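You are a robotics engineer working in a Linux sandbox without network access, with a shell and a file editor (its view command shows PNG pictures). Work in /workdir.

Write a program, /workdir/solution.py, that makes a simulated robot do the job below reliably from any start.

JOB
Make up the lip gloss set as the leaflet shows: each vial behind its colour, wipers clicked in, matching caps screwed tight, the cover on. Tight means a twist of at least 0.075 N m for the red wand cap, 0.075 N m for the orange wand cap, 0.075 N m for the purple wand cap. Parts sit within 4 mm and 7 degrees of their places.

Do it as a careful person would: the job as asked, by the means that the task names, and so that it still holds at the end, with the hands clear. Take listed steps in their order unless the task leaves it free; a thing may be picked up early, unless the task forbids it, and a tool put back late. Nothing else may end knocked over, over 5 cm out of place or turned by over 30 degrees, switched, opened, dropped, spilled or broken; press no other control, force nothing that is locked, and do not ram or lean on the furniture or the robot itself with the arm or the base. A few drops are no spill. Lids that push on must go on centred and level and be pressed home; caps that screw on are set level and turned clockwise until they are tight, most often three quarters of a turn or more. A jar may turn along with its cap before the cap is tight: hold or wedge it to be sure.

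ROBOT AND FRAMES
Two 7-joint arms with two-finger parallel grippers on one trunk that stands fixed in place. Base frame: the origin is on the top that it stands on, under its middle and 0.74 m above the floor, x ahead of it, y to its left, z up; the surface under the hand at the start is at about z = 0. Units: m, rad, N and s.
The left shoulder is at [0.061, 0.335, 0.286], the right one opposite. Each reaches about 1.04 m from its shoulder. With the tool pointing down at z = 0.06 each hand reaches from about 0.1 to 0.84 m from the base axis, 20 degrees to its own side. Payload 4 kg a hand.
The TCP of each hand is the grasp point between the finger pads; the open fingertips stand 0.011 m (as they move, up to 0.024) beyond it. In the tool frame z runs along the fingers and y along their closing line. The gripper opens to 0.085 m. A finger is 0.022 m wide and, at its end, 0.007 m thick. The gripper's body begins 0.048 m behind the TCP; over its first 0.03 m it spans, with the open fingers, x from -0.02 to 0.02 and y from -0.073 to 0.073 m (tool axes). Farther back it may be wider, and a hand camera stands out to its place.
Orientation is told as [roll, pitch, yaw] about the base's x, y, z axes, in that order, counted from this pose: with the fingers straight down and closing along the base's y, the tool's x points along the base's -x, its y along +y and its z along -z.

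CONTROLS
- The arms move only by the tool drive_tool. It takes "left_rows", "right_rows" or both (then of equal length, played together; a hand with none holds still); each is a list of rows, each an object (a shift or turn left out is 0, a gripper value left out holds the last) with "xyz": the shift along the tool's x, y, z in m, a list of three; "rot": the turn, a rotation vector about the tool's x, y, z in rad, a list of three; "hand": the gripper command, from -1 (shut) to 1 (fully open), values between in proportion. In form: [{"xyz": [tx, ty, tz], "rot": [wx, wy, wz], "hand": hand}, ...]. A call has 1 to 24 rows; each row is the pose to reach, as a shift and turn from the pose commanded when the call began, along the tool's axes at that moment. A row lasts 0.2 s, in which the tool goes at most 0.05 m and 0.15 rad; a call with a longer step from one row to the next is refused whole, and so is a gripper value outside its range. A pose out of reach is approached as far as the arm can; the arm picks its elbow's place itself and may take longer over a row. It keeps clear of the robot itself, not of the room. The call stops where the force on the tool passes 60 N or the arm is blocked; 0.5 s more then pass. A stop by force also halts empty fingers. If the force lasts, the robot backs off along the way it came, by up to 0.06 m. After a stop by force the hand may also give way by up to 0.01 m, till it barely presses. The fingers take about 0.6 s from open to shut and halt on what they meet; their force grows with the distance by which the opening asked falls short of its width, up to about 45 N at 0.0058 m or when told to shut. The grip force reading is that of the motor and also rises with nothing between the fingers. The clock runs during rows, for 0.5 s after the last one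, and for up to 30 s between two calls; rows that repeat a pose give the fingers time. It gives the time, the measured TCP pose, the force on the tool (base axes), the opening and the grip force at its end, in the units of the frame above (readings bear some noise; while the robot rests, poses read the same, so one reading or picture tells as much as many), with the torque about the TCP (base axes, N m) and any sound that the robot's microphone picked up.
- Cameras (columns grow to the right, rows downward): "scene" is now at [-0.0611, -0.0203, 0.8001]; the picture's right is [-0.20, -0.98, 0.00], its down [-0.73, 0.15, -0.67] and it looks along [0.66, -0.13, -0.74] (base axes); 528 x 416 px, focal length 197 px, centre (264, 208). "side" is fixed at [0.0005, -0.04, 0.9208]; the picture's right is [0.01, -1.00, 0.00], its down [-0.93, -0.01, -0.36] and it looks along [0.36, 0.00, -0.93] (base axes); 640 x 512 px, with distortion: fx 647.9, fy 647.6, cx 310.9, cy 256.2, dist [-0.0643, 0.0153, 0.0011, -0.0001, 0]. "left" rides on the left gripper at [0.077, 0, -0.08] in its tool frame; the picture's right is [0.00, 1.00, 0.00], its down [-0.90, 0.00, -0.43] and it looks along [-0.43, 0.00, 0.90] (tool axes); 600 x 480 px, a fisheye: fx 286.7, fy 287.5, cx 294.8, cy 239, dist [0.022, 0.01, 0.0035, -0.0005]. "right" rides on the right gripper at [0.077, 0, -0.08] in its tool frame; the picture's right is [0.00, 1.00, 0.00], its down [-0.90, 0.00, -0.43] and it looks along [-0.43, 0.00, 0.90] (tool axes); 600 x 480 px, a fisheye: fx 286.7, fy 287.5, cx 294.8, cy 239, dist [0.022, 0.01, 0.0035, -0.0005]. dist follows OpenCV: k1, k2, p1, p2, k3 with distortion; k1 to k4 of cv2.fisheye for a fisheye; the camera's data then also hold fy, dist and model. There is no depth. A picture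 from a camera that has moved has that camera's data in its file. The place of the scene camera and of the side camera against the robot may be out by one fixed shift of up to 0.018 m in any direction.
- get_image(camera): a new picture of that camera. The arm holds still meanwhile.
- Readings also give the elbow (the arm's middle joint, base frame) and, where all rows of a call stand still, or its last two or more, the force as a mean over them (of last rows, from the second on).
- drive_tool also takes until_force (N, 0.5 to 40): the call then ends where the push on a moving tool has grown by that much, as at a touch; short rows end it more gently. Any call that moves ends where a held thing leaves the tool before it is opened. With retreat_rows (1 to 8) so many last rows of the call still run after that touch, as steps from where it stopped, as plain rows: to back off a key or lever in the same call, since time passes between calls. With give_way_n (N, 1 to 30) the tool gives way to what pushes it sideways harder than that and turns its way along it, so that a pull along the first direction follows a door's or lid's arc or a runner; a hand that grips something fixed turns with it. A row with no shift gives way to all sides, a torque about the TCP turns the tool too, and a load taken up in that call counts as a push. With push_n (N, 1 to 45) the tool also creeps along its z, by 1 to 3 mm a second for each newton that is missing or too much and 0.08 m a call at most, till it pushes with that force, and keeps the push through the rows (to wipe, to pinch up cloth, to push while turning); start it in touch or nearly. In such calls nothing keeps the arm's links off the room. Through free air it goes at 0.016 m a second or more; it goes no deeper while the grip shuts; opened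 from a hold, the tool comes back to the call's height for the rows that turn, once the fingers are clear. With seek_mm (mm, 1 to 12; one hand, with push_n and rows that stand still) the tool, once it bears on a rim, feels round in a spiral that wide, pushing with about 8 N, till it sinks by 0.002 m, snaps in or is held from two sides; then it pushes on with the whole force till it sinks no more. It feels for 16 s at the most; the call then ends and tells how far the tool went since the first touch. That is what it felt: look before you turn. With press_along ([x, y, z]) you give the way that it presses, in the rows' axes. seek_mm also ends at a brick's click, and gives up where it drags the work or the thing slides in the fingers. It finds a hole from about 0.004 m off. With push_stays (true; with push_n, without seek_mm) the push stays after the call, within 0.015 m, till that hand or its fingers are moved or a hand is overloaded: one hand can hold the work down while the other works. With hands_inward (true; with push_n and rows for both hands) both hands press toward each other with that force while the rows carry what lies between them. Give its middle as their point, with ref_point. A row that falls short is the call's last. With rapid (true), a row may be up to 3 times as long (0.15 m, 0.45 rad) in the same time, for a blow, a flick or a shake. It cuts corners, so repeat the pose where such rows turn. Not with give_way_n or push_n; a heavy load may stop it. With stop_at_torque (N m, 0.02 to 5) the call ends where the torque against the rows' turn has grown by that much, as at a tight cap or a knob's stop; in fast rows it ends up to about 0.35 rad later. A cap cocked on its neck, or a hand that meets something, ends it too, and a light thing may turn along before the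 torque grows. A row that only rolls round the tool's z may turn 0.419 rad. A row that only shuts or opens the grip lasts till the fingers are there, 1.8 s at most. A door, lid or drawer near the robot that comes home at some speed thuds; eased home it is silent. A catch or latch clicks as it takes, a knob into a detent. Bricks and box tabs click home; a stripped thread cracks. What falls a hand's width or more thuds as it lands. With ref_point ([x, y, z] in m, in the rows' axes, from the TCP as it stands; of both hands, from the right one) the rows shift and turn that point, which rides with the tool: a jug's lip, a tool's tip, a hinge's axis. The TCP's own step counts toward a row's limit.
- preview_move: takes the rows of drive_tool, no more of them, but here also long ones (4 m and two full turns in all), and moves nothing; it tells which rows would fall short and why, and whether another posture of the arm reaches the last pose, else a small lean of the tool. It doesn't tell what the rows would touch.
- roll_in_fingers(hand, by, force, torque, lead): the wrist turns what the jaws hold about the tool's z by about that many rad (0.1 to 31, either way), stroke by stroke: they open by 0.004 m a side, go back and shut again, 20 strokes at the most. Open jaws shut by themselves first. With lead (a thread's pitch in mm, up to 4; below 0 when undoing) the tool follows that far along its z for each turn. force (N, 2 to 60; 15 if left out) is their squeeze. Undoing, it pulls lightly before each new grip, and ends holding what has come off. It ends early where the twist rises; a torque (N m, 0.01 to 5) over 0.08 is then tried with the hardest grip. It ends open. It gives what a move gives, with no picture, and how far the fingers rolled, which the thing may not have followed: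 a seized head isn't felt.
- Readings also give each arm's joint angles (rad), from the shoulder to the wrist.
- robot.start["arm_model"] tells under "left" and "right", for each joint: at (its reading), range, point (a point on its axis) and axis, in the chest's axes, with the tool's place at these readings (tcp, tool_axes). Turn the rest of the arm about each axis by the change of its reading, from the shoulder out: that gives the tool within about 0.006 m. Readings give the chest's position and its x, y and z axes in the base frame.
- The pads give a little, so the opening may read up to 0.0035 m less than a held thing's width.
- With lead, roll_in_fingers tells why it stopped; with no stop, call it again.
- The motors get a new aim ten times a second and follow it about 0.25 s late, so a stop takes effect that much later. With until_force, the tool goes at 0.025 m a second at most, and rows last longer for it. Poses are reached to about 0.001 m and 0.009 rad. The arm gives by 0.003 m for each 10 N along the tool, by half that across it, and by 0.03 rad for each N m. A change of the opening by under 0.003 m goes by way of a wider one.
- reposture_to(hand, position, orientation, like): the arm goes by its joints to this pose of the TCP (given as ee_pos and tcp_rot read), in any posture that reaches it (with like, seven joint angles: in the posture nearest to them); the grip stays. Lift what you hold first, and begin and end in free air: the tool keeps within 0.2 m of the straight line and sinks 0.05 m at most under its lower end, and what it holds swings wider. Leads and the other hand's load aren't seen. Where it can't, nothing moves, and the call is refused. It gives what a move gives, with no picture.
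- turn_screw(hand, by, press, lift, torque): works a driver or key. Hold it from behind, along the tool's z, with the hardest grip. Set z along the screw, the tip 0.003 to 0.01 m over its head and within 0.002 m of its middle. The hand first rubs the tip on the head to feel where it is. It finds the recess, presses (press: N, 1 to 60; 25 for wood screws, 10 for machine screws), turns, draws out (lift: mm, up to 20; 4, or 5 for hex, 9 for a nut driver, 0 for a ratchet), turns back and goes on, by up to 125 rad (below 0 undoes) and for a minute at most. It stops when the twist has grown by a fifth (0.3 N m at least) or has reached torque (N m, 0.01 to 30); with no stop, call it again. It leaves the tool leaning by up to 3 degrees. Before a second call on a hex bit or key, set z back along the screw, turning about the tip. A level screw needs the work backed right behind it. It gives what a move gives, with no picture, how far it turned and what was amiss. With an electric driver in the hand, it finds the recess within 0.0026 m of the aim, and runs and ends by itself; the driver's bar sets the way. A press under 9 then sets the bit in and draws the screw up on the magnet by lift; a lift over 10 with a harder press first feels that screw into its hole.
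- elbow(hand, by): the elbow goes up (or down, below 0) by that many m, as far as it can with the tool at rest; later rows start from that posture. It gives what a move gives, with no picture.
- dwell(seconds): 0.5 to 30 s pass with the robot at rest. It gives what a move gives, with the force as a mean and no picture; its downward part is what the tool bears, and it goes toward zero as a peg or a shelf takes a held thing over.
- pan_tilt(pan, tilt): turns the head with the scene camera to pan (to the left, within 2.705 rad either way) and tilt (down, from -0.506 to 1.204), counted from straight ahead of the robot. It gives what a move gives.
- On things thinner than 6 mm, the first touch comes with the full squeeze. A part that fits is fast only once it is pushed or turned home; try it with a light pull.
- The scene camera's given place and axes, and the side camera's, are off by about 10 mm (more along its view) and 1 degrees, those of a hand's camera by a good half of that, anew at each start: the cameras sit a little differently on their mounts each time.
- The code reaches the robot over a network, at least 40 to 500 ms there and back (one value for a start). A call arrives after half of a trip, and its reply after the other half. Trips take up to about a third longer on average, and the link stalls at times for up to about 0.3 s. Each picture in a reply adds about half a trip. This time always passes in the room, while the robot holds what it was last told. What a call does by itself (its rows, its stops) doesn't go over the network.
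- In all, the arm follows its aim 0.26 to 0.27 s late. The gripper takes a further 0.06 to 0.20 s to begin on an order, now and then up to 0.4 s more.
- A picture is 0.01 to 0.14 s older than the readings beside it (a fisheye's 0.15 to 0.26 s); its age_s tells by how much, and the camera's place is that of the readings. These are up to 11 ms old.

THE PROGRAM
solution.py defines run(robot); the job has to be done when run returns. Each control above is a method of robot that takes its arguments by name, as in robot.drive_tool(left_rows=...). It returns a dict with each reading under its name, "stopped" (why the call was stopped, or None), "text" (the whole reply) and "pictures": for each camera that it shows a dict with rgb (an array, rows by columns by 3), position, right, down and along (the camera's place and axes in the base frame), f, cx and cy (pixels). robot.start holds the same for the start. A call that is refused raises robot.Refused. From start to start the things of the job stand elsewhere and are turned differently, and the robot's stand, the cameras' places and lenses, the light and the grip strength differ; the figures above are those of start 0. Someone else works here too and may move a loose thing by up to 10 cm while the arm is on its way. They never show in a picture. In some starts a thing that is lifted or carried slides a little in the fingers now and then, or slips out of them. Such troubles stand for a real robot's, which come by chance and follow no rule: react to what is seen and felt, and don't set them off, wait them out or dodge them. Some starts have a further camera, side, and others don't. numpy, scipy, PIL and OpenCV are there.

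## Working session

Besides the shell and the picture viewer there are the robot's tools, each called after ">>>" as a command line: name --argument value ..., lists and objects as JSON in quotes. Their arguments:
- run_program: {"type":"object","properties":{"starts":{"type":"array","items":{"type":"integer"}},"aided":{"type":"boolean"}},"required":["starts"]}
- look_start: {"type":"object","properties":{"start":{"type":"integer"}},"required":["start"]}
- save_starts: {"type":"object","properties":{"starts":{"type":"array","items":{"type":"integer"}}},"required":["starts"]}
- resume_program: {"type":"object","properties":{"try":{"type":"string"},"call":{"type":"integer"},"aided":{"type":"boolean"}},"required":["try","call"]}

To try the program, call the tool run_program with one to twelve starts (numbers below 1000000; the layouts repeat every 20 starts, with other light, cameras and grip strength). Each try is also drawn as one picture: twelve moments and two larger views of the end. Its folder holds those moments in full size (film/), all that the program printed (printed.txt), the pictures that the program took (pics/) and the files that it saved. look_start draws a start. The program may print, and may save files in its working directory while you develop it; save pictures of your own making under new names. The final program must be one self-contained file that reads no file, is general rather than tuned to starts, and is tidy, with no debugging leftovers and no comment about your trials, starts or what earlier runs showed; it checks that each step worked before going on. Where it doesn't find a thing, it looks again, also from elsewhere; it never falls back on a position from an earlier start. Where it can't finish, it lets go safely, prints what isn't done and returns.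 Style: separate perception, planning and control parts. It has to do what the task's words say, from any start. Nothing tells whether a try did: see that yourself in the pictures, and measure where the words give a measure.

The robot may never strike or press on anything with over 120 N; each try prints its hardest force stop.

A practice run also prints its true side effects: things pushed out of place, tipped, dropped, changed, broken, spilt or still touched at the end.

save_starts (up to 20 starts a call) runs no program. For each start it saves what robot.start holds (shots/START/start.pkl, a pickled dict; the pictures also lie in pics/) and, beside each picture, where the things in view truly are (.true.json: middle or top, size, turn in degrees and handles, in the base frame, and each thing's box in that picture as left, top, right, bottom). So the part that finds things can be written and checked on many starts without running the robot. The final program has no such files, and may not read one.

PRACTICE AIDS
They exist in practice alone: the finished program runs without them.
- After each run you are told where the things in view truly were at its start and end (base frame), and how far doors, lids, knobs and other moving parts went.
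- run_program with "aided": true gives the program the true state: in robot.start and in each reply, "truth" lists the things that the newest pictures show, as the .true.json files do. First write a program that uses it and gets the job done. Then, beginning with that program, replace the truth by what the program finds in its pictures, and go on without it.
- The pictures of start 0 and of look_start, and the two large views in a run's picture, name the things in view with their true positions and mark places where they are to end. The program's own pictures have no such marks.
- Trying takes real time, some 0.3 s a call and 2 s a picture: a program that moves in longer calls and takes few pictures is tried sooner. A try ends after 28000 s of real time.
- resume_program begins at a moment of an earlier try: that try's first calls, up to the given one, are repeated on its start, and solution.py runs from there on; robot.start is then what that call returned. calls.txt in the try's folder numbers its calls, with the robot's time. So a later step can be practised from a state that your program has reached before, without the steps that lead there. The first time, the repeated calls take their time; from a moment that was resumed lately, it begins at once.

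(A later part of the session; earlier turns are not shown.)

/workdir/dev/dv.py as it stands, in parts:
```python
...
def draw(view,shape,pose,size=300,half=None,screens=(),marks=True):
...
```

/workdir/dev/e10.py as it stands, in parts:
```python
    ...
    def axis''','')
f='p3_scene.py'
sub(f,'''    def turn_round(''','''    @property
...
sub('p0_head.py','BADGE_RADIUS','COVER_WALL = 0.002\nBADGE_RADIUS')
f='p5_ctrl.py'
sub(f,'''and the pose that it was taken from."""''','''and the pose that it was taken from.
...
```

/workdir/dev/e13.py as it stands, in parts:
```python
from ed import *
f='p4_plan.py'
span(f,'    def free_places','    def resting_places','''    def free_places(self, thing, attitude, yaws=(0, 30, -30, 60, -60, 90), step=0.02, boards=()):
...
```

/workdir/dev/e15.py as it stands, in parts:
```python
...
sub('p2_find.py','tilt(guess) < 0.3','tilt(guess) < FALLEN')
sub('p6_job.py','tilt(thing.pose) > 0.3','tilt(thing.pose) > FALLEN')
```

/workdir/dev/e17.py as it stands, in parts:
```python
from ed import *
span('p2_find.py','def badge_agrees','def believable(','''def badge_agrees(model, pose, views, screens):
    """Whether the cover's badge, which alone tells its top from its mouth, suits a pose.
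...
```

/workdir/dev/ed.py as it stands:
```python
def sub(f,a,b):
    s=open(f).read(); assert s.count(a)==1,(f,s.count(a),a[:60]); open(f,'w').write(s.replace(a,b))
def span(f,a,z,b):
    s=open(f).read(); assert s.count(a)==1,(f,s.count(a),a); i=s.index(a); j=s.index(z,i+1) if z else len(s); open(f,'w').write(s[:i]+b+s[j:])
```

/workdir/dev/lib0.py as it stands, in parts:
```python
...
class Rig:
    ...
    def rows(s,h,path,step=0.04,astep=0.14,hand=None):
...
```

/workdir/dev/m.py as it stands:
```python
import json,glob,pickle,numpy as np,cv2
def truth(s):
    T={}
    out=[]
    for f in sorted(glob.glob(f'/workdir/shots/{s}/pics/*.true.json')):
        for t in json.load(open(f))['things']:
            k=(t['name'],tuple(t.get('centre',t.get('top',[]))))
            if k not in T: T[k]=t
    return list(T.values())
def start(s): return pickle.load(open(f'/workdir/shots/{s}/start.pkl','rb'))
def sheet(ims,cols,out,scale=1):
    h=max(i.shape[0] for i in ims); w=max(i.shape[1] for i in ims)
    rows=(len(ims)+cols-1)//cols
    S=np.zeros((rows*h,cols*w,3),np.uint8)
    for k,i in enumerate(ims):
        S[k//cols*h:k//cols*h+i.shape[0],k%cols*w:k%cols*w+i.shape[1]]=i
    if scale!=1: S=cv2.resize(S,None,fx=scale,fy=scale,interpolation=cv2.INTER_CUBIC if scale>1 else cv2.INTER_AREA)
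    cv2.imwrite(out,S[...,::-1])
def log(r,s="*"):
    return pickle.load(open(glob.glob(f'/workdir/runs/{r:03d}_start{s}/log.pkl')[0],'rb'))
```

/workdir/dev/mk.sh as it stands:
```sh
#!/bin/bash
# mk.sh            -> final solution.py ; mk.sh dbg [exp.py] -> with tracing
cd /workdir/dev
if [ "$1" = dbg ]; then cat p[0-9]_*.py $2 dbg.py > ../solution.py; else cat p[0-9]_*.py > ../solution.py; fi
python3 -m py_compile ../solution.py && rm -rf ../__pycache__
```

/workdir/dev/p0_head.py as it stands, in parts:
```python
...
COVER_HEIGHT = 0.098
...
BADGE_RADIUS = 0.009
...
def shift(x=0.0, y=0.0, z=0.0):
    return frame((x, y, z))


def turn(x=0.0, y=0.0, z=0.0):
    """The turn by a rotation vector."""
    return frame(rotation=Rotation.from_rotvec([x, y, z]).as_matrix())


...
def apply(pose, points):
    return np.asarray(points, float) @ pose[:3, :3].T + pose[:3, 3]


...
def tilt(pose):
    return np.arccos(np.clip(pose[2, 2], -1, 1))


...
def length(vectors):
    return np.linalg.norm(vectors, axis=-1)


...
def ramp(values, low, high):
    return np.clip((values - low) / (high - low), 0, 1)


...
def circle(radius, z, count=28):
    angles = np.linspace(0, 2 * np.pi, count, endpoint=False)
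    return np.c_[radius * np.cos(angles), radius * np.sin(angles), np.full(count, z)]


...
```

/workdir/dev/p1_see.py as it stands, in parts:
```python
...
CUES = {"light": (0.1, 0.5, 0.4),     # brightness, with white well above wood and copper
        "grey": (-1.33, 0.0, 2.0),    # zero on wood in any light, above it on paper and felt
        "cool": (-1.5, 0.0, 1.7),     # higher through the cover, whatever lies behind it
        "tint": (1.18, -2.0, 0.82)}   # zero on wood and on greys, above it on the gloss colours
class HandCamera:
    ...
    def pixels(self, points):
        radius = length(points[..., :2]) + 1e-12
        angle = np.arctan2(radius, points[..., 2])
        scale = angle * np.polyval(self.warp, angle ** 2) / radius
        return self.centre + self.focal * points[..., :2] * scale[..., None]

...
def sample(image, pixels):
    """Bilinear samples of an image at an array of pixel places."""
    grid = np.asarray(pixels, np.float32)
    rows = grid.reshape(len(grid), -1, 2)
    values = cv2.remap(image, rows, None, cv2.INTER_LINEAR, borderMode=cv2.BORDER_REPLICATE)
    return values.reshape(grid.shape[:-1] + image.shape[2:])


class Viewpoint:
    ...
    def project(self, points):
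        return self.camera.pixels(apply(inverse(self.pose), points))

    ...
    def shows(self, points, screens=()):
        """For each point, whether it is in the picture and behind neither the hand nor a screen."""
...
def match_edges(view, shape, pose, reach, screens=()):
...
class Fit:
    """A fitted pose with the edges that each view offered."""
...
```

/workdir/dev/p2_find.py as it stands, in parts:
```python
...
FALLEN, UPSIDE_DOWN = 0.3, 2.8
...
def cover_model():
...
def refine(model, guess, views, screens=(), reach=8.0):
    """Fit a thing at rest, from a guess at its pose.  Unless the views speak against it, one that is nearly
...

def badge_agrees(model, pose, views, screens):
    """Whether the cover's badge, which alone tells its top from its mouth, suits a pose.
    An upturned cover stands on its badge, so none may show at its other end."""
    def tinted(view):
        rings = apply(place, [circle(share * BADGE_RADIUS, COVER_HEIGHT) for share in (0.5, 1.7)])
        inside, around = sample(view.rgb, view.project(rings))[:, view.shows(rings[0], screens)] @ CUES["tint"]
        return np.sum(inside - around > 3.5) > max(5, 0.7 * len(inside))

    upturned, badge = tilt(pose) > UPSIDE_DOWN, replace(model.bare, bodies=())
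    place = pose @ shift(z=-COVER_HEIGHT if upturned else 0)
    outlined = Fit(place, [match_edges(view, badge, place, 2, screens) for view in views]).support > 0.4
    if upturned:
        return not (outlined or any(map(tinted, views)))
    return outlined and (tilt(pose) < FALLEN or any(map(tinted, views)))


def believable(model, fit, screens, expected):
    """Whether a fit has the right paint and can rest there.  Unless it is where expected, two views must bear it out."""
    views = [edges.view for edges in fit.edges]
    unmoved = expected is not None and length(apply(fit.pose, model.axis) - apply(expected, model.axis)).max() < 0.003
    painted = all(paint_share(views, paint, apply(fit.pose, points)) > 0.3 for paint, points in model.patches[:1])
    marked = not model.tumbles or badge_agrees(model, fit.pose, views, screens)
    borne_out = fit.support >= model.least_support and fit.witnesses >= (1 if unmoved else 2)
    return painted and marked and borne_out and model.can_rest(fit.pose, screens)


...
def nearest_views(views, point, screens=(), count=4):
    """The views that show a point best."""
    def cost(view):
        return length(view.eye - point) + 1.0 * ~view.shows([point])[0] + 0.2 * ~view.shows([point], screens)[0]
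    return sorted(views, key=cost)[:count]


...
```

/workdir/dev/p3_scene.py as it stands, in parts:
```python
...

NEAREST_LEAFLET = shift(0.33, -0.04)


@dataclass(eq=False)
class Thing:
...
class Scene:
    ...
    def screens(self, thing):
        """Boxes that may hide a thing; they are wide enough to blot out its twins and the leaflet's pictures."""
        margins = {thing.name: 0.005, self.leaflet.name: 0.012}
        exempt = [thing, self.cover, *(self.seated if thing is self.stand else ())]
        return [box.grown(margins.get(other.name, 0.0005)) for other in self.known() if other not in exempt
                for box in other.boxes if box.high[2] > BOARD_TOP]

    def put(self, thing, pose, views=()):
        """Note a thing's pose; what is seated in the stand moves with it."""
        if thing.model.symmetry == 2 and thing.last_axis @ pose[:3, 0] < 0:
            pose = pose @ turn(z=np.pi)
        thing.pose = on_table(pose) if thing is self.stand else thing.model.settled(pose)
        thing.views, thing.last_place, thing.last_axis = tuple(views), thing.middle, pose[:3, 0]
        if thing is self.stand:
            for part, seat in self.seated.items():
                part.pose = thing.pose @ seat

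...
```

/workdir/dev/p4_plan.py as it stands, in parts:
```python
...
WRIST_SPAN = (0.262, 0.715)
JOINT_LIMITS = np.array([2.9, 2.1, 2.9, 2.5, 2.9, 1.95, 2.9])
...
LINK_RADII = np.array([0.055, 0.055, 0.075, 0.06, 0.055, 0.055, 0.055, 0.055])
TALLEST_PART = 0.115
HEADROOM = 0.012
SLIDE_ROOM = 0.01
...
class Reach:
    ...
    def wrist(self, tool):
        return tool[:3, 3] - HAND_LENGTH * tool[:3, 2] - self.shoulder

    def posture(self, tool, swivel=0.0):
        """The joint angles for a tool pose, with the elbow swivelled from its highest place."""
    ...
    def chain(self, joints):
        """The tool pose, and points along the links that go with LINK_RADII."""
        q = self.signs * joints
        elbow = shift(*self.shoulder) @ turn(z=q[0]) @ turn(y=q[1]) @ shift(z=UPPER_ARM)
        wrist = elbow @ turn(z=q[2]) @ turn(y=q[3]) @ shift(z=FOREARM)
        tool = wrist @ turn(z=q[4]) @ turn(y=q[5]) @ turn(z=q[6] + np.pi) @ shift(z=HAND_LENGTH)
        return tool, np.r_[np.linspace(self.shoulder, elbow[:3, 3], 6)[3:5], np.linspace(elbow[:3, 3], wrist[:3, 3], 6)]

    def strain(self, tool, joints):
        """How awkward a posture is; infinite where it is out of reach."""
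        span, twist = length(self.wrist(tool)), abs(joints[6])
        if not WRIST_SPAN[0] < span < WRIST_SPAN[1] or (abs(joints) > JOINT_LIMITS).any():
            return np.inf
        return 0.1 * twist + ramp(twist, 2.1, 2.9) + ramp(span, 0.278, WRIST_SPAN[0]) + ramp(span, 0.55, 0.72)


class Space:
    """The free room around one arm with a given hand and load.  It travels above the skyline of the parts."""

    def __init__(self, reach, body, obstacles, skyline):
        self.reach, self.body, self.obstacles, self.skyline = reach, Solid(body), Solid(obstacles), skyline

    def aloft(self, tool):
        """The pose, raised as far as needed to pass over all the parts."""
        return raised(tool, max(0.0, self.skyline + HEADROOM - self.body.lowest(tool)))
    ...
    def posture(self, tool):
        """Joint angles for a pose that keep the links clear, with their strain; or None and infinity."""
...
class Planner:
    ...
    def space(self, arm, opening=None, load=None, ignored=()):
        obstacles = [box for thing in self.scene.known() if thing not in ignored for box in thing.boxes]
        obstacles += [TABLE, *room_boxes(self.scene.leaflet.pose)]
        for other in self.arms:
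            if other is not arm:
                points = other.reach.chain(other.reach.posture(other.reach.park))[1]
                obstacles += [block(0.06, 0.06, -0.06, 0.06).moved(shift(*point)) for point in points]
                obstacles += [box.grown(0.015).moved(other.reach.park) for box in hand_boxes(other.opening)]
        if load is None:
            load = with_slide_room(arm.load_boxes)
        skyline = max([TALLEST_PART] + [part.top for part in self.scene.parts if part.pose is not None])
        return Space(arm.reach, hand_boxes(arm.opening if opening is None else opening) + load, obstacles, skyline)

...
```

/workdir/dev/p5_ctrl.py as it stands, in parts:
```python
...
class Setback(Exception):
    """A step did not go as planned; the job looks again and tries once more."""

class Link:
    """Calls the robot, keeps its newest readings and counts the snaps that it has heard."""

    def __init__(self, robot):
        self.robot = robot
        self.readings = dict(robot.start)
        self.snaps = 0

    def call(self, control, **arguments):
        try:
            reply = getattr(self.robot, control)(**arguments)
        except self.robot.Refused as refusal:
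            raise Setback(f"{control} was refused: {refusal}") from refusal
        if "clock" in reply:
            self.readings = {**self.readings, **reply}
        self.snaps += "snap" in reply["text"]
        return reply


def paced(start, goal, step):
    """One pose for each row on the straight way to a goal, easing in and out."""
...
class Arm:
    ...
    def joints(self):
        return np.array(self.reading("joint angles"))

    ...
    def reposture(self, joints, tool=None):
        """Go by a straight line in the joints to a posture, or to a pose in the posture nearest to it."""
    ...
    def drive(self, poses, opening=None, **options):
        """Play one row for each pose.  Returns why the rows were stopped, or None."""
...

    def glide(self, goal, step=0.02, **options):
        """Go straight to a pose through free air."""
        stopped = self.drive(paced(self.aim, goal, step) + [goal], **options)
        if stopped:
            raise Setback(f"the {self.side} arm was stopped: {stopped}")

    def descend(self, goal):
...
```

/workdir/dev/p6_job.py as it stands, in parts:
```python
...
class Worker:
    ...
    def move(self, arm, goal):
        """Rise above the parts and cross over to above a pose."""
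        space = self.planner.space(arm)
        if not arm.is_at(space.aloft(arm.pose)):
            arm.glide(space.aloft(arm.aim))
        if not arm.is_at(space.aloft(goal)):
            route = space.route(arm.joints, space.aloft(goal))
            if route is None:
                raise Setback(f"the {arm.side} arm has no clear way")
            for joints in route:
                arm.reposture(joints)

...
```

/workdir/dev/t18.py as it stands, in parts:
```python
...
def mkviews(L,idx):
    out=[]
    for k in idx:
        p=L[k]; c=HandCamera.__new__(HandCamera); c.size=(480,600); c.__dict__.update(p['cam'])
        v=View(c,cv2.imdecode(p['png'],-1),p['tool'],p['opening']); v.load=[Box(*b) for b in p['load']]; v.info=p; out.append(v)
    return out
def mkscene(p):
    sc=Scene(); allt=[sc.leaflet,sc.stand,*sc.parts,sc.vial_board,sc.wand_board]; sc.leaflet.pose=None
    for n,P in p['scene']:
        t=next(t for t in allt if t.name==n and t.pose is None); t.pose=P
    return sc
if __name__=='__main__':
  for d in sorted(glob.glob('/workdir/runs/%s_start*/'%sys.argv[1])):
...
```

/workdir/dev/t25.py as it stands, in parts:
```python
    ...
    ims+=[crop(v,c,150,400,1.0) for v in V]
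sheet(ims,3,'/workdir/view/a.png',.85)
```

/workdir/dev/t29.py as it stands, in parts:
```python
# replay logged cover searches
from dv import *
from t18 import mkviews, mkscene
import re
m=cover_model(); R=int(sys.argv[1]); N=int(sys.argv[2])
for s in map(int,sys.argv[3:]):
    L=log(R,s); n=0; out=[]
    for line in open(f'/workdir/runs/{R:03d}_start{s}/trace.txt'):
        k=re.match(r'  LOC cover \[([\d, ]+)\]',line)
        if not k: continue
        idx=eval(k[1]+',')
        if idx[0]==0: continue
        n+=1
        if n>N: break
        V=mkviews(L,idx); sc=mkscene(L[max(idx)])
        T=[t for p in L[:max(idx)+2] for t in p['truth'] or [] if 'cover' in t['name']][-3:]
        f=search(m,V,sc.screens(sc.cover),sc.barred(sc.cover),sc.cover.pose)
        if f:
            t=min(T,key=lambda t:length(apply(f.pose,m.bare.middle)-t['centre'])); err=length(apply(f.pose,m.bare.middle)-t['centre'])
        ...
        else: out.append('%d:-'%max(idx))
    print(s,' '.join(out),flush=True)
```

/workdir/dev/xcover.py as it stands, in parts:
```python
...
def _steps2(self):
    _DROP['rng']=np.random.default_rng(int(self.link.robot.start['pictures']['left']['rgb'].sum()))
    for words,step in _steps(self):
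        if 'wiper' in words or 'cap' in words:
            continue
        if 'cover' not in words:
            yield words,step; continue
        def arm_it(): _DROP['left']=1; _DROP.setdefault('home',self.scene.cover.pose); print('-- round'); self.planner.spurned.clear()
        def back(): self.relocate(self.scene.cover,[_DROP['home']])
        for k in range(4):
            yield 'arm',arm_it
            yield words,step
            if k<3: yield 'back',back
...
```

```bash
cd /workdir/dev && grep -B12 -A3 "SETBACK the right arm was stopped" ../runs/022_start1/trace.txt | cut -c1-250; echo; grep -B22 "LOC cover \[68, 69, 70\]" ../runs/022_start6/trace.txt | cut -c1-230 | head -16
```

```text
#234 t=727 fit_cover>fetch>inspect>look_at>move>glide  R [ 360.  -101.1  173.3] [-0.001, 0.782, 1.569] F [-0.7, 0.1, 0.0] T [0.03, -0.03, 0.03] w 55.7 0.0 q [ 1.   0.8  0.   1.5  0.4  1.6 -2.7] | 
#235 t=729 fit_cover>fetch>inspect>look_at>move>reposture  R [ 353.  -110.9  189.6] [0.197, 0.326, 1.897] F [0.2, 0.4, -0.2] T [0.01, 0.02, 0.01] w 55.7 0.1 q [ 0.8  0.5 -0.   1.7  0.2  1.3 -2.2] | 
#236 t=732 fit_cover>fetch>inspect>look_at>move>reposture  R [ 359.8 -109.7  170.6] [0.0, 0.0, 2.096] F [0.1, -0.6, 0.4] T [-0.01, 0.0, 0.01] w 55.7 0.1 q [ 0.6  0.3 -0.   2.   0.   0.9 -1.7] | 
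#237 fit_cover>fetch>inspect>look_at>look PIC 62
#238 t=741 fit_cover>fetch>inspect>look_at>move>reposture  R [ 360.  -189.8  170.7] [-0.003, 0.0, -1.572] F [-0.2, -1.2, 0.1] T [0.01, -0.03, 0.01] w 55.7 0.0 q [ 0.4  0.2 -0.1  2.1  0.   0.8  1.1] | 
#239 fit_cover>fetch>inspect>look_at>look PIC 63
#240 t=746 fit_cover>fetch>inspect>look_at>move>reposture  R [ 359.8 -189.9  170.6] [0.004, 0.0, -0.525] F [0.4, 0.0, 0.0] T [-0.02, -0.04, 0.01] w 55.7 0.1 q [ 0.4  0.2 -0.   2.1  0.   0.8  2.2] | 
#241 fit_cover>fetch>inspect>look_at>look PIC 64
  LOC cover [62, 63, 64] False none 8.6s
#242 t=757 fit_cover>fetch>inspect>sightings>look_at>move>reposture  R [ 363.  -169.   151.7] [0.012, -0.005, -0.527] F [1.9, -1.7, 11.1] T [0.07, -0.06, 0.01] w 60.5 7.0 q [ 0.4  0.3 -0.1  2.1  0.   0.8  2.1] | 
#243 fit_cover>fetch>inspect>sightings>look_at>look PIC 65
#244 t=767 fit_cover>fetch>inspect>sightings>look_at>move>reposture  R [ 360.4 -212.6  148.2] [0.002, 0.002, 2.162] F [0.7, 0.5, 4.6] T [-0.04, 0.04, -0.01] w 59.1 0.8 q [ 0.4  0.3  0.   2.1 -0.   0.7 -1.3] | stopped (right hand): the held thing left
  SETBACK the right arm was stopped: stopped (right hand): the held thing left the tool; the commanded pose is now the measured one
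#245 t=769 fit_cover>inspect>sightings>look_at>move>reposture  R [ 359.7 -129.1  146.9] [0.002, -0.004, 2.096] F [-1.2, 1.5, 3.6] T [-0.03, 0.05, -0.01] w 59.0 0.7 q [ 0.6  0.3  0.   2.  -0.   0.8 -1.6] | 
#246 fit_cover>inspect>sightings>look_at>look PIC 66
#247 t=773 fit_cover>inspect>sightings>look_at>move>reposture  R [ 319.8 -260.2  146.1] [-0.002, -0.003, 2.096] F [0.4, -0.3, 0.7] T [0.0, 0.0, 0.01] w 56.5 0.0 q [ 0.3  0.2  0.1  2.3 -0.   0.7 -1.3] | 

#249 t=705 fit_cover>fetch>relocate>take>glide  L [ 239.3 -101.   108.3] [0.0, -0.791, -2.353] F [0.1, 0.1, -0.6] T [0.08, -0.06, 0.0] w 42.4 23.5 q [ 0.7  0.7 -0.   1.9 -1.   0.9 -0.7] | 
#250 t=708 fit_cover>fetch>relocate>set_down>move>glide  L [ 239.9 -100.   215.9] [-0.002, -0.787, -2.351] F [-0.1, -0.2, 0.1] T [0.01, -0.02, 0.01] w 42.4 23.8 q [ 0.7  0.5 -0.   1.8 -0.9  1.1 -0.9] | 
#251 t=712 fit_cover>fetch>relocate>set_down>move>reposture  L [ 280.9 -169.4  260.8] [0.742, 0.007, 2.744] F [-0.3, 0.2, -2.1] T [0.05, -0.04, 0.03] w 42.4 23.4 q [ 0.8  0.4 -0.   1.8 -0.9  0.9  0.2] | 
#252 t=717 fit_cover>fetch>relocate>set_down>move>reposture  L [ 319.6 -220.   247.4] [0.007, 0.787, 1.578] F [0.2, 0.3, -1.1] T [0.05, -0.01, -0.01] w 42.4 23.1 q [ 0.9  0.4 -0.   1.8 -1.1  0.5  1.6] | 
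#253 t=723 fit_cover>fetch>relocate>set_down>lower>feel {'until_force': 4} L [ 320.9 -220.6  157.3] [-0.005, 0.784, 1.567] F [0.3, -0.1, -0.8] T [0.06, -0.01, -0.01] w 42.4 23.6 q [ 0.8  0.6 -0.2  1.9 -1.6  0.3  2.2] | 
#254 t=725 fit_cover>fetch>relocate>set_down>lower>feel {'until_force': 4} L [ 321.1 -221.1  137.7] [-0.005, 0.784, 1.567] F [0.4, -0.7, -0.8] T [0.07, 0.0, 0.0] w 42.4 23.6 q [ 0.8  0.7 -0.2  1.9 -1.8  0.4  2.4] | 
#255 t=726 fit_cover>fetch>relocate>set_down>lower>settle  L [ 320.1 -219.9  138.7] [-0.007, 0.785, 1.567] F [0.1, -0.5, -1.2] T [0.08, -0.04, 0.01] w 42.4 23.2 q [ 0.8  0.7 -0.2  1.9 -1.8  0.4  2.4] | 
#256 t=727 fit_cover>fetch>relocate>set_down>lower>settle  L [ 319.  -220.7  136.8] [-0.005, 0.784, 1.567] F [-0.1, 0.9, -0.2] T [0.06, 0.03, 0.01] w 42.4 23.6 q [ 0.8  0.7 -0.2  1.9 -1.8  0.4  2.4] | 
#257 t=728 fit_cover>fetch>relocate>set_down>lower>settle  L [ 320.1 -220.   138. ] [-0.005, 0.785, 1.567] F [0.7, 0.1, -1.9] T [0.03, 0.02, 0.01] w 42.4 23.8 q [ 0.8  0.7 -0.2  1.9 -1.8  0.4  2.4] | 
#258 t=729 fit_cover>fetch>relocate>set_down>lower>settle  L [ 318.8 -221.   137.1] [-0.005, 0.783, 1.567] F [-0.2, -0.1, -1.7] T [0.05, 0.01, 0.01] w 42.4 23.9 q [ 0.8  0.7 -0.2  1.9 -1.8  0.4  2.4] | 
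#259 t=732 fit_cover>fetch>relocate>set_down>lower>feel {'until_force': 4.0} L [ 319.9 -220.9  130.3] [-0.005, 0.787, 1.569] F [0.2, 0.4, 0.5] T [-0.01, -0.01, 0.0] w 42.4 23.1 q [ 0.8  0.7 -0.2  1.9 -1.8  0.4  2.4] | stopped in r
#260 t=733 fit_cover>fetch>relocate>set_down>let_go>release>set_opening  L [ 319.9 -220.9  130.2] [-0.005, 0.787, 1.569] F [0.5, 0.0, -0.6] T [0.01, 0.02, -0.01] w 55.7 0.0 q [ 0.8  0.7 -0.2  1.9 -1.8  0.4  2.4] | 
#261 t=735 fit_cover>fetch>inspect>look_at>move>glide  L [ 319.9 -220.6  172.6] [-0.005, 0.787, 1.567] F [-0.6, 0.2, 0.5] T [0.01, 0.0, 0.02] w 55.7 0.0 q [ 0.8  0.6 -0.2  1.9 -1.6  0.4  2.1] | 
#262 t=740 fit_cover>fetch>inspect>look_at>move>reposture  L [435.5  87.1 195.6] [0.429, 0.277, 2.882] F [-0.2, -0.5, -0.4] T [0.01, -0.01, 0.01] w 55.7 0.1 q [ 0.3  0.3  0.   2.1 -0.8  0.6  0.6] | 
#263 t=745 fit_cover>fetch>inspect>look_at>move>reposture  L [310.2 419.9 170.6] [-0.002, 0.002, -2.0] F [-0.5, 0.3, 0.0] T [-0.01, 0.01, -0.01] w 55.7 0.0 q [-0.3  0.1  0.1  2.3 -0.   0.8 -0.8] | 
#264 t=746 fit_cover>fetch>inspect>look_at>move>glide  R [ 309.9 -419.7  174.7] [0.0, 0.004, 2.002] F [0.6, 0.6, 0.2] T [0.0, 0.02, -0.01] w 12.7 0.0 q [-0.3  0.1  0.1  2.3 -0.   0.8 -0.8] | 
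```

```bash
cd /workdir/dev && cat > t31.py <<'E'
from dv import *
from t18 import mkviews, mkscene
m=cover_model(); ims=[]
def tposes(t):
    "candidate poses from a truth record"
    out=[]
    for a in (turn(x=np.radians(t['tilt'])),turn(x=-np.radians(t['tilt']))):
        out.append(shift(*t['centre'])@turn(z=np.radians(t['yaw']))@a@shift(z=-.049))
    return out
def rep(f,V,scr):
    b=Fit(f.pose,[match_edges(v,replace(m.bare,bodies=()),f.pose,2,scr) for v in V])
    return 'sup %.2f w %d badge %.2f/%s agrees %d'%(f.support,f.witnesses,b.support,[len(h) for h in b.hits],badge_agrees(m,f.pose,V,scr))
if __name__=='__main__':
  for s,first in ((1,62),(6,68),(0,60),(12,43),(1,103)):
    L=log(22,s); sc=mkscene(L[first]); scr=sc.screens(sc.cover)
    t=[t for p in L[:first+3] for t in p['truth'] if 'cover' in t['name']][-1]; print(s,t)
    V=mkviews(L,range(first,first+3)) if sc.cover.pose is not None else nearest_views(mkviews(L,range(first,first+25)),np.array(t['centre']),scr,3)
    F=[refine(m,g,V,scr) for g in ([sc.cover.pose] if sc.cover.pose is not None else tposes(t))]
    for f in F: print('   ',rep(f,V,scr),np.round((apply(f.pose,m.bare.middle)-t['centre'])*1e3,1))
    f=max(F,key=lambda f:f.support); ims+=[draw(v,m.bare,f.pose,330,screens=scr) for v in V]
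  sheet(ims,3,'/workdir/view/a.png')
E
OMP_NUM_THREADS=1 python3 t31.py
```

```text
1 {'name': 'clear cover', 'centre': [0.36, -0.14, 0.074], 'size': [0.13, 0.042, 0.098], 'yaw': 100.0, 'tilt': 90, 'foot_top_z': [0.009, 0.139]}
    sup 0.75 w 3 badge 0.94/[0, 90, 90] agrees 0 [ 0.   0.1 -0.5]
6 {'name': 'clear cover', 'centre': [0.32, -0.261, 0.074], 'size': [0.13, 0.042, 0.098], 'yaw': -76.0, 'tilt': 90, 'foot_top_z': [0.009, 0.139]}
    sup 0.92 w 3 badge 0.91/[0, 90, 90] agrees 0 [ 0.4 -0.2  0.1]
0 {'name': 'clear cover', 'centre': [0.396, -0.235, 0.03], 'size': [0.13, 0.042, 0.098], 'yaw': -116.0, 'tilt': 90, 'foot_top_z': [0.009, 0.051]}
    sup 0.61 w 3 badge 0.12/[0, 90, 0] agrees 0 [ 1.6 -2.2 -5. ]
12 {'name': 'clear cover', 'centre': [0.383, -0.163, 0.027], 'size': [0.13, 0.042, 0.098], 'yaw': -86.0, 'tilt': 96, 'foot_top_z': [0.0, 0.053]}
    sup 0.66 w 3 badge 0.19/[90, 0, 0] agrees 0 [ 0.3  0.9 -2.1]
    sup 0.76 w 3 badge 0.00/[0, 0, 0] agrees 0 [-0.3  0.8 -2. ]
1 {'name': 'clear cover', 'centre': [0.398, -0.089, 0.031], 'size': [0.13, 0.042, 0.098], 'yaw': -88.0, 'tilt': 102, 'foot_top_z': [0.0, 0.063]}
    sup 0.37 w 1 badge 0.30/[90, 90, 90] agrees 0 [ 3.4 -1.7 -5.4]
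    sup 0.60 w 3 badge 0.00/[0, 0, 0] agrees 0 [-0.4 -2.1 -3.1]
```

View /workdir/view/a.png

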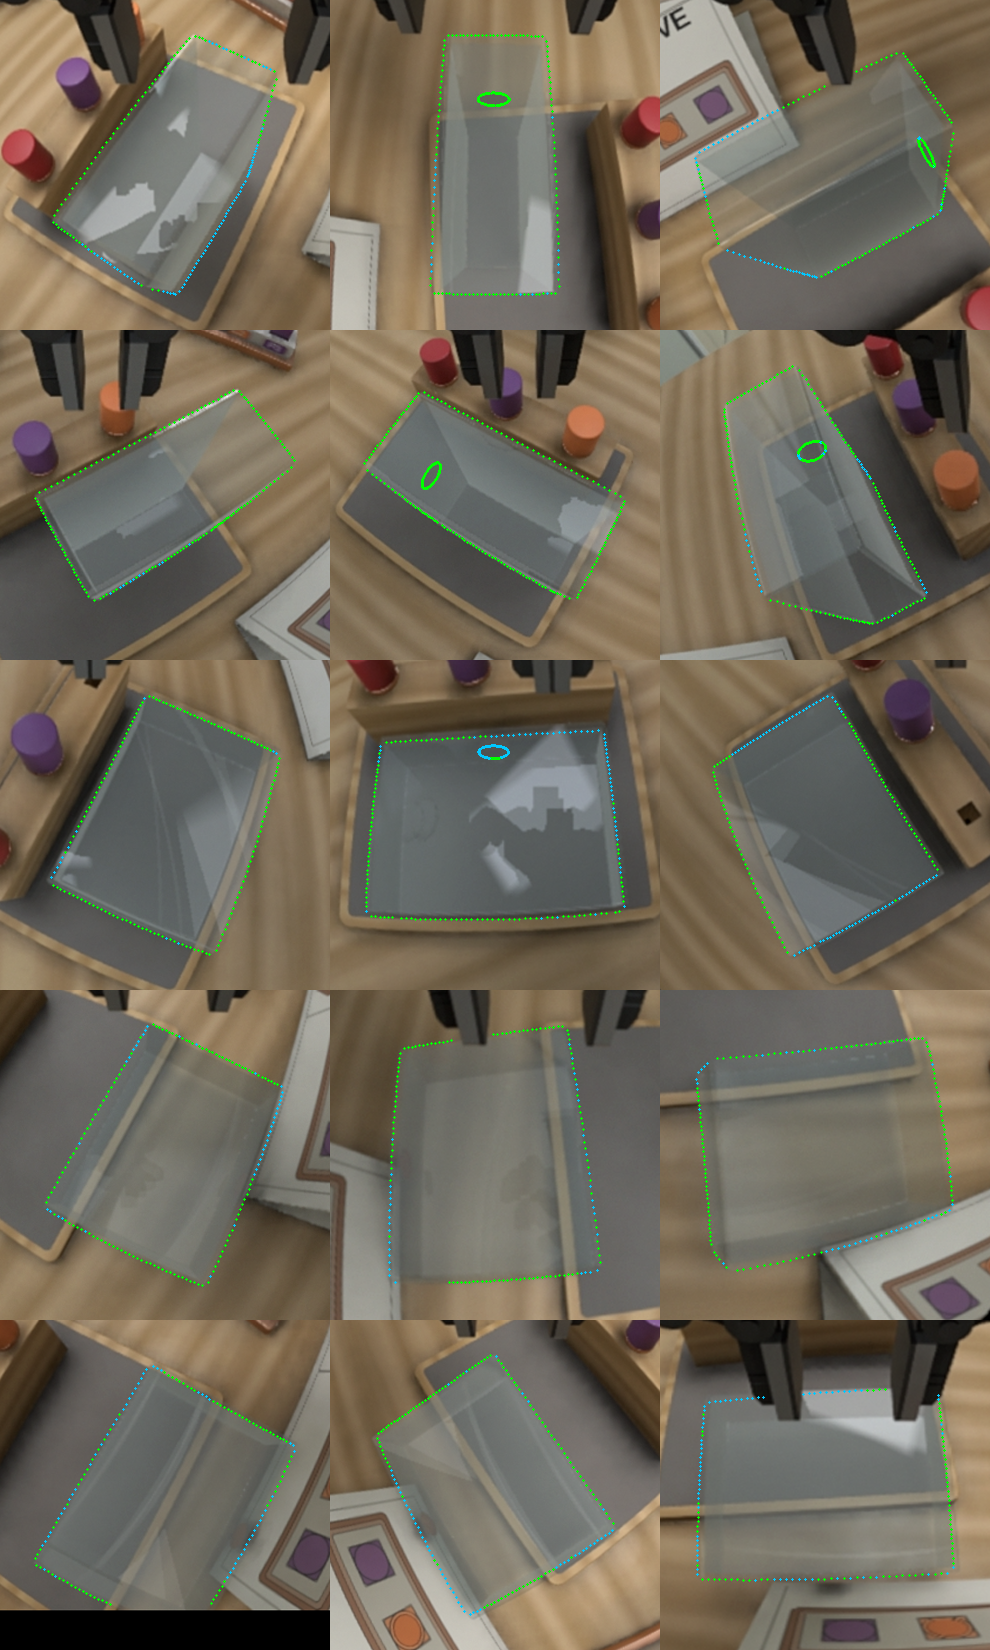

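```bash
cd /workdir/dev && cat > t32.py <<'E'
from dv import *
from t18 import mkviews, mkscene
D=pickle.load(open('/tmp/cov1.pkl','rb'))+pickle.load(open('/tmp/cov5.pkl','rb'))
m=cover_model(); rows=[]
def haze(V,P,scr):
    out=[]
    for v in V:
        e=match_edges(v,m.unmarked,P,2,scr)
        if len(e.points):
            px=v.project(apply(P,e.points))
            o,i=(np.mean([sample(v.rgb,px+k*sg*e.normals)@CUES['tint'] for k in (3,4,5,6)],0) for sg in (1,-1)); out.append(o-i)
    out=np.concatenate(out); return np.median(out),np.mean(out>2),len(out)
for s in sorted({d[0] for d in D}):
    L=log(21,s); seen=set()
    for d in D:
        if d[0]!=s or max(d[6],d[7])<.55 or not d[5] or d[11]<2: continue
        key=(d[1],*np.round(apply(d[-1],m.bare.middle)*100))
        if key in seen: continue
        seen.add(key); V=mkviews(L,d[1]); sc=mkscene(L[max(d[1])]); P=d[-1]
        rows.append((d,haze(V,P,sc.screens(sc.cover))))
f=lambda d,c:'%2d %-22s err %3.0f tilt %3.0f/%3d sup %.2f sil %.2f  %.1f %.2f %d'%(d[0],d[1],d[2]*1e3,d[3],d[4],d[6],d[7],*c)
ok=lambda d:(d[2]<.007 or d[0]==6 and d[2]<.03)
for d,c in sorted([r for r in rows if ok(r[0])],key=lambda r:r[1][1])[:10]: print(f(d,c))
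print('false',sum(not ok(r[0]) for r in rows))
for d,c in sorted([r for r in rows if not ok(r[0])],key=lambda r:-r[1][1])[:22]: print(f(d,c))
E
OMP_NUM_THREADS=1 python3 t32.py
```

```text
10 (40, 41)               err   5 tilt 171/  0 sup 0.60 sil 0.59  1.7 0.44 345
 7 (40, 41)               err   6 tilt 173/  0 sup 0.68 sil 0.68  2.8 0.63 319
10 (40, 41)               err   1 tilt   0/  0 sup 0.91 sil 0.53  3.2 0.76 340
 0 (49, 50)               err   5 tilt 180/  0 sup 0.72 sil 0.72  4.2 0.79 257
13 (57, 56)               err   2 tilt   0/179 sup 0.62 sil 0.70  3.4 0.79 238
13 (58, 56, 57)           err   1 tilt   0/179 sup 0.60 sil 0.61  4.0 0.81 352
13 (56, 63, 57, 58, 62)   err   1 tilt   0/179 sup 0.63 sil 0.62  4.1 0.82 529
13 (62, 58, 56, 57)       err   1 tilt   0/179 sup 0.63 sil 0.63  4.0 0.82 429
13 (57, 64, 63, 56, 58)   err   1 tilt   0/179 sup 0.59 sil 0.68  4.1 0.84 583
13 (53, 54, 55)           err   0 tilt 180/179 sup 0.84 sil 0.84  4.1 0.84 423
false 45
10 (53, 54, 55)           err  17 tilt 116/ 62 sup 0.59 sil 0.85  6.1 0.94 124
10 (50, 43, 49, 44, 45)   err 102 tilt  81/ 62 sup 0.95 sil 0.96  5.5 0.89 46
 7 (47, 43, 46, 44, 45)   err 248 tilt 120/ 34 sup 0.89 sil 0.89  9.8 0.89 87
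 7 (48, 43, 44, 46, 47)   err 248 tilt 120/ 34 sup 0.89 sil 0.89  9.8 0.89 87
 0 (66, 65, 64)           err  28 tilt  90/180 sup 0.40 sil 0.60  4.3 0.76 341
 5 (59, 54, 58, 56, 55)   err 117 tilt  66/180 sup 0.72 sil 0.72  5.2 0.75 145
 0 (65, 64)               err  27 tilt  90/180 sup 0.61 sil 0.61  4.4 0.75 328
 0 (67, 66, 65, 64)       err  28 tilt  90/180 sup 0.39 sil 0.56  4.0 0.72 410
 0 (68, 65, 64, 66, 67)   err  28 tilt  90/180 sup 0.39 sil 0.56  4.0 0.72 410
 7 (56, 47, 46, 43, 44)   err 223 tilt 162/ 34 sup 0.66 sil 0.67  6.6 0.71 139
 7 (45, 44, 43)           err  11 tilt  93/ 34 sup 0.56 sil 0.56  2.9 0.61 324
 1 (63, 64, 56, 62, 55)   err 270 tilt  82/179 sup 0.44 sil 0.63  1.3 0.45 204
 7 (50, 49, 46, 48, 44)   err 328 tilt  77/ 34 sup 0.67 sil 0.67  1.6 0.43 152
 0 (44, 43)               err  27 tilt  90/  0 sup 0.46 sil 0.62  1.0 0.42 271
 5 (53, 52)               err 176 tilt  88/180 sup 0.64 sil 0.64  1.5 0.41 225
 5 (55, 58, 54, 53, 52)   err 176 tilt  88/180 sup 0.63 sil 0.62  1.3 0.37 273
 5 (52, 55, 54, 53)       err 176 tilt  88/180 sup 0.60 sil 0.60  1.4 0.36 274
 5 (56, 55, 52, 53, 54)   err 189 tilt  91/180 sup 0.58 sil 0.58  1.0 0.31 424
 5 (49, 50, 51)           err 156 tilt  87/180 sup 0.45 sil 0.61  1.2 0.31 275
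 5 (40, 41)               err  46 tilt  90/  0 sup 0.68 sil 0.68  0.9 0.28 320
 5 (60, 54, 59, 58, 53)   err 155 tilt  91/180 sup 0.36 sil 0.60  0.2 0.27 135
 6 (65, 66, 67)           err 175 tilt  92/180 sup 0.63 sil 0.63  -0.0 0.21 258
```

```bash
cd /workdir/dev && cat > e18.py <<'E'
from ed import *
span('p2_find.py','def badge_agrees','def believable(','''def badge_shows(model, pose, views, screens):
    """Whether the views show the cover's badge, by its rim or by its tint, where a pose has it."""
    rings = apply(pose, [circle(share * BADGE_RADIUS, COVER_HEIGHT) for share in (0.5, 1.7)])
    for view in views:
        inside, around = sample(view.rgb, view.project(rings))[:, view.shows(rings[0], screens)] @ CUES["tint"]
        if np.sum(inside - around > 3.5) > max(10, 0.7 * len(inside)):
            return True
    badge = replace(model.bare, bodies=())
    return Fit(pose, [match_edges(view, badge, pose, 2, screens) for view in views]).support > 0.5


def looks_like_cover(model, pose, views, screens):
    """An upright cover shows its badge.  A fallen one casts a green haze within its outline
    and has no badge at its mouth."""
    if tilt(pose) < FALLEN:
        return badge_shows(model, pose, views, screens)
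    hazy = []
    for edges in (match_edges(view, model.unmarked, pose, 2, screens) for view in views):
        if len(edges.pixels):
            across = edges.pixels[:, None] + np.r_[-6:-2, 3:7][:, None] * edges.normals[:, None]
            inside, outside = (sample(edges.view.rgb, across) @ CUES["tint"]).reshape(-1, 2, 4).mean(2).T
            hazy.extend(outside - inside > 2)
    return sum(hazy) > max(130, 0.6 * len(hazy)) and not badge_shows(model, pose @ shift(z=-COVER_HEIGHT), views, screens)


''')
sub('p2_find.py','''    marked = not model.tumbles or badge_agrees(model, fit.pose, views, screens)
''','''    alike = painted and (model.kind != "cover" or looks_like_cover(model, fit.pose, views, screens))
''')
sub('p2_find.py','return painted and marked and','return alike and')
sub('p3_scene.py','''    def put(self, thing''','''    def skyline(self, held):
        """The height that no resting part rises above.  A cover that has got lost may be standing on its end."""
        lost = self.cover.views and self.cover.pose is None and self.cover not in held
        tops = [part.top for part in self.parts if part.pose is not None]
        return max([COVER_ON_END if lost else TALLEST_PART, *tops])

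    def put(self, thing''')
sub('p3_scene.py','''NEAREST_LEAFLET = shift(0.33, -0.04)
''','''NEAREST_LEAFLET = shift(0.33, -0.04)
TALLEST_PART = 0.115
COVER_ON_END = 0.15
''')
sub('p4_plan.py','TALLEST_PART = 0.115\n','')
sub('p4_plan.py','''        skyline = max([TALLEST_PART] + [part.top for part in self.scene.parts if part.pose is not None])
''','''        skyline = self.scene.skyline([other.load.thing for other in self.arms if other.load])
''')
sub('p5_ctrl.py','''class Link:''','''class Refusal(Setback):
    """The robot would not carry out a call."""


class Link:''')
sub('p5_ctrl.py','raise Setback(f"{control} was refused','raise Refusal(f"{control} was refused')
sub('p5_ctrl.py','''    def glide(self, goal, step=0.02, **options):
        """Go straight to a pose through free air."""
        stopped = self.drive(paced(self.aim, goal, step) + [goal], **options)
        if stopped:
            raise Setback(f"the {self.side} arm was stopped: {stopped}")
''','''    def fly(self, poses, **options):
        """Go through some poses in free air."""
        stopped = self.drive(poses + poses[-1:], **options)
        if stopped:
            raise Setback(f"the {self.side} arm was stopped: {stopped}")

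    def glide(self, goal, step=0.02, **options):
        self.fly(paced(self.aim, goal, step), **options)

    def swing(self, joints):
        """Go to a posture.  Where the robot will not do so by its joints, drive the tool along the same path."""
        try:
            self.reposture(joints)
        except Refusal:
            stops = [self.aim] + [self.reach.chain(between)[0] for between in np.linspace(self.joints, joints, 9)[1:]]
            self.fly([pose for leg in zip(stops, stops[1:]) for pose in paced(*leg, 0.02)])
''')
sub('p6_job.py','''            for joints in route:
                arm.reposture(joints)''','''            for joints in route:
                arm.swing(joints)''')
E
python3 e18.py; sed -i 's/badge_agrees/looks_like_cover/' t31.py; export OMP_NUM_THREADS=1; python3 t31.py; tail -12 ../runs/022_start13/trace.txt | cut -c1-250; (timeout 500 python3 t29.py 22 16 12 & timeout 500 python3 t29.py 22 16 0; wait)
```

```text
1 {'name': 'clear cover', 'centre': [0.36, -0.14, 0.074], 'size': [0.13, 0.042, 0.098], 'yaw': 100.0, 'tilt': 90, 'foot_top_z': [0.009, 0.139]}
    sup 0.75 w 3 badge 0.94/[0, 90, 90] agrees 1 [ 0.   0.1 -0.5]
6 {'name': 'clear cover', 'centre': [0.32, -0.261, 0.074], 'size': [0.13, 0.042, 0.098], 'yaw': -76.0, 'tilt': 90, 'foot_top_z': [0.009, 0.139]}
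    sup 0.92 w 3 badge 0.91/[0, 90, 90] agrees 1 [ 0.4 -0.2  0.1]
0 {'name': 'clear cover', 'centre': [0.396, -0.235, 0.03], 'size': [0.13, 0.042, 0.098], 'yaw': -116.0, 'tilt': 90, 'foot_top_z': [0.009, 0.051]}
    sup 0.61 w 3 badge 0.12/[0, 90, 0] agrees 1 [ 1.6 -2.2 -5. ]
12 {'name': 'clear cover', 'centre': [0.383, -0.163, 0.027], 'size': [0.13, 0.042, 0.098], 'yaw': -86.0, 'tilt': 96, 'foot_top_z': [0.0, 0.053]}
    sup 0.66 w 3 badge 0.19/[90, 0, 0] agrees 1 [ 0.3  0.9 -2.1]
    sup 0.76 w 3 badge 0.00/[0, 0, 0] agrees 1 [-0.3  0.8 -2. ]
1 {'name': 'clear cover', 'centre': [0.398, -0.089, 0.031], 'size': [0.13, 0.042, 0.098], 'yaw': -88.0, 'tilt': 102, 'foot_top_z': [0.0, 0.063]}
    sup 0.37 w 1 badge 0.30/[90, 90, 90] agrees 0 [ 3.4 -1.7 -5.4]
    sup 0.60 w 3 badge 0.00/[0, 0, 0] agrees 1 [-0.4 -2.1 -3.1]
#267 t=792 withdraw>put_back>set_down>glide  R [ 105.7 -140.    98.1] [-0.007, -0.948, 0.0] F [-0.2, 0.4, -0.6] T [-0.01, 0.04, 0.01] w 42.3 24.1 q [ 2.4  0.8 -0.   2.4  0.8  0.9 -0. ] | 
#268 t=794 withdraw>put_back>set_down>lower>feel {'until_force': 4} R [ 105.8 -140.7   85.6] [-0.007, -0.948, -0.002] F [0.6, 0.1, -1.5] T [-0.01, 0.06, 0.01] w 42.3 23.9 q [ 2.4  0.8 -0.   2.4  0.8  0.9 -0.1] | 
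#269 t=795 withdraw>put_back>set_down>lower>settle  R [ 105.6 -139.7   86.4] [-0.007, -0.948, -0.002] F [0.4, 0.5, -1.0] T [0.03, 0.06, -0.03] w 42.3 24.3 q [ 2.4  0.8 -0.   2.4  0.8  0.9 -0.1] | 
#270 t=798 withdraw>put_back>set_down>lower>feel {'until_force': 4.0} R [ 105.9 -139.4   78.1] [-0.007, -0.95, -0.002] F [0.7, 0.5, -0.6] T [-0.01, 0.01, 0.01] w 42.3 24.7 q [ 2.4  0.8 -0.   2.4  0.8  0.9 -0.1] | stopped in row 9 (right hand): the fo
#271 t=799 withdraw>put_back>set_down>let_go>release>set_opening  R [ 105.9 -139.4   78. ] [-0.007, -0.95, -0.002] F [0.0, -0.4, 0.5] T [0.01, 0.0, 0.02] w 56.2 0.0 q [ 2.4  0.8 -0.   2.4  0.8  0.9 -0.1] | 
#272 t=802 withdraw>move>glide  R [ 105.3 -140.   195.2] [-0.005, -0.949, -0.002] F [-0.4, -0.8, -0.4] T [-0.01, -0.01, -0.03] w 56.2 0.1 q [ 2.3  0.4 -0.1  2.4  0.6  1.3  0.2] | 
  SETBACK the right arm has no clear way
  SETBACK the right arm has no clear way
  SETBACK the right arm has no clear way
  SETBACK the right arm has no clear way
#273 t=809 withdraw>glide  R [ 105.3 -140.   195.1] [-0.007, -0.95, -0.002] F [0.8, 0.0, 0.5] T [0.0, -0.02, 0.01] w 56.2 0.1 q [ 2.3  0.4 -0.1  2.4  0.6  1.3  0.2] | 
END real 1162 cpu 153 mem 323
0 41:1mm/0-0/0.99 44:- 45:- 46:- 47:- 48:1mm/31-32/0.87 51:1mm/32-32/0.94 54:- 56:- 57:- 58:- 59:1mm/89-90/0.82 !!62:6mm/90-90/0.61 63:- 64:- 65:-
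12 41:1mm/0-0/0.80 44:2mm/96-96/0.79 45:2mm/96-96/0.79 46:2mm/96-96/0.69 47:2mm/96-96/0.69 48:2mm/95-96/0.68 49:1mm/96-96/0.68 50:2mm/96-96/0.65 51:1mm/96-96/0.69 52:- 53:1mm/98-96/0.59 54:0mm/97-96/0.68 55:- 56:5mm/96-96/0.77 57:2mm/95-96/0.74 58:0mm/96-96/0.63
```

```bash
cd /workdir/dev && cat > e19.py <<'E'
from ed import *
span('p4_plan.py','''        span, twist = length(self.wrist(tool))''','''class Space''','''        wrist, twist = self.wrist(tool), abs(joints[6])
        span = length(wrist)
        if not WRIST_SPAN[0] < span < WRIST_SPAN[1] or (abs(joints) > JOINT_LIMITS).any():
            return np.inf
        cramped = ramp(span, 0.278, WRIST_SPAN[0]) + 3 * ramp(wrist[0], 0.02, -0.15)
        return 0.1 * twist + ramp(twist, 2.1, 2.9) + cramped + ramp(span, 0.55, 0.72)


''')
E
python3 e19.py; sed -i 's/range(4):/range(3):/; s/k<3/k<2/' xcover.py; ./mk.sh dbg xcover.py
```

```text
(no output)
```

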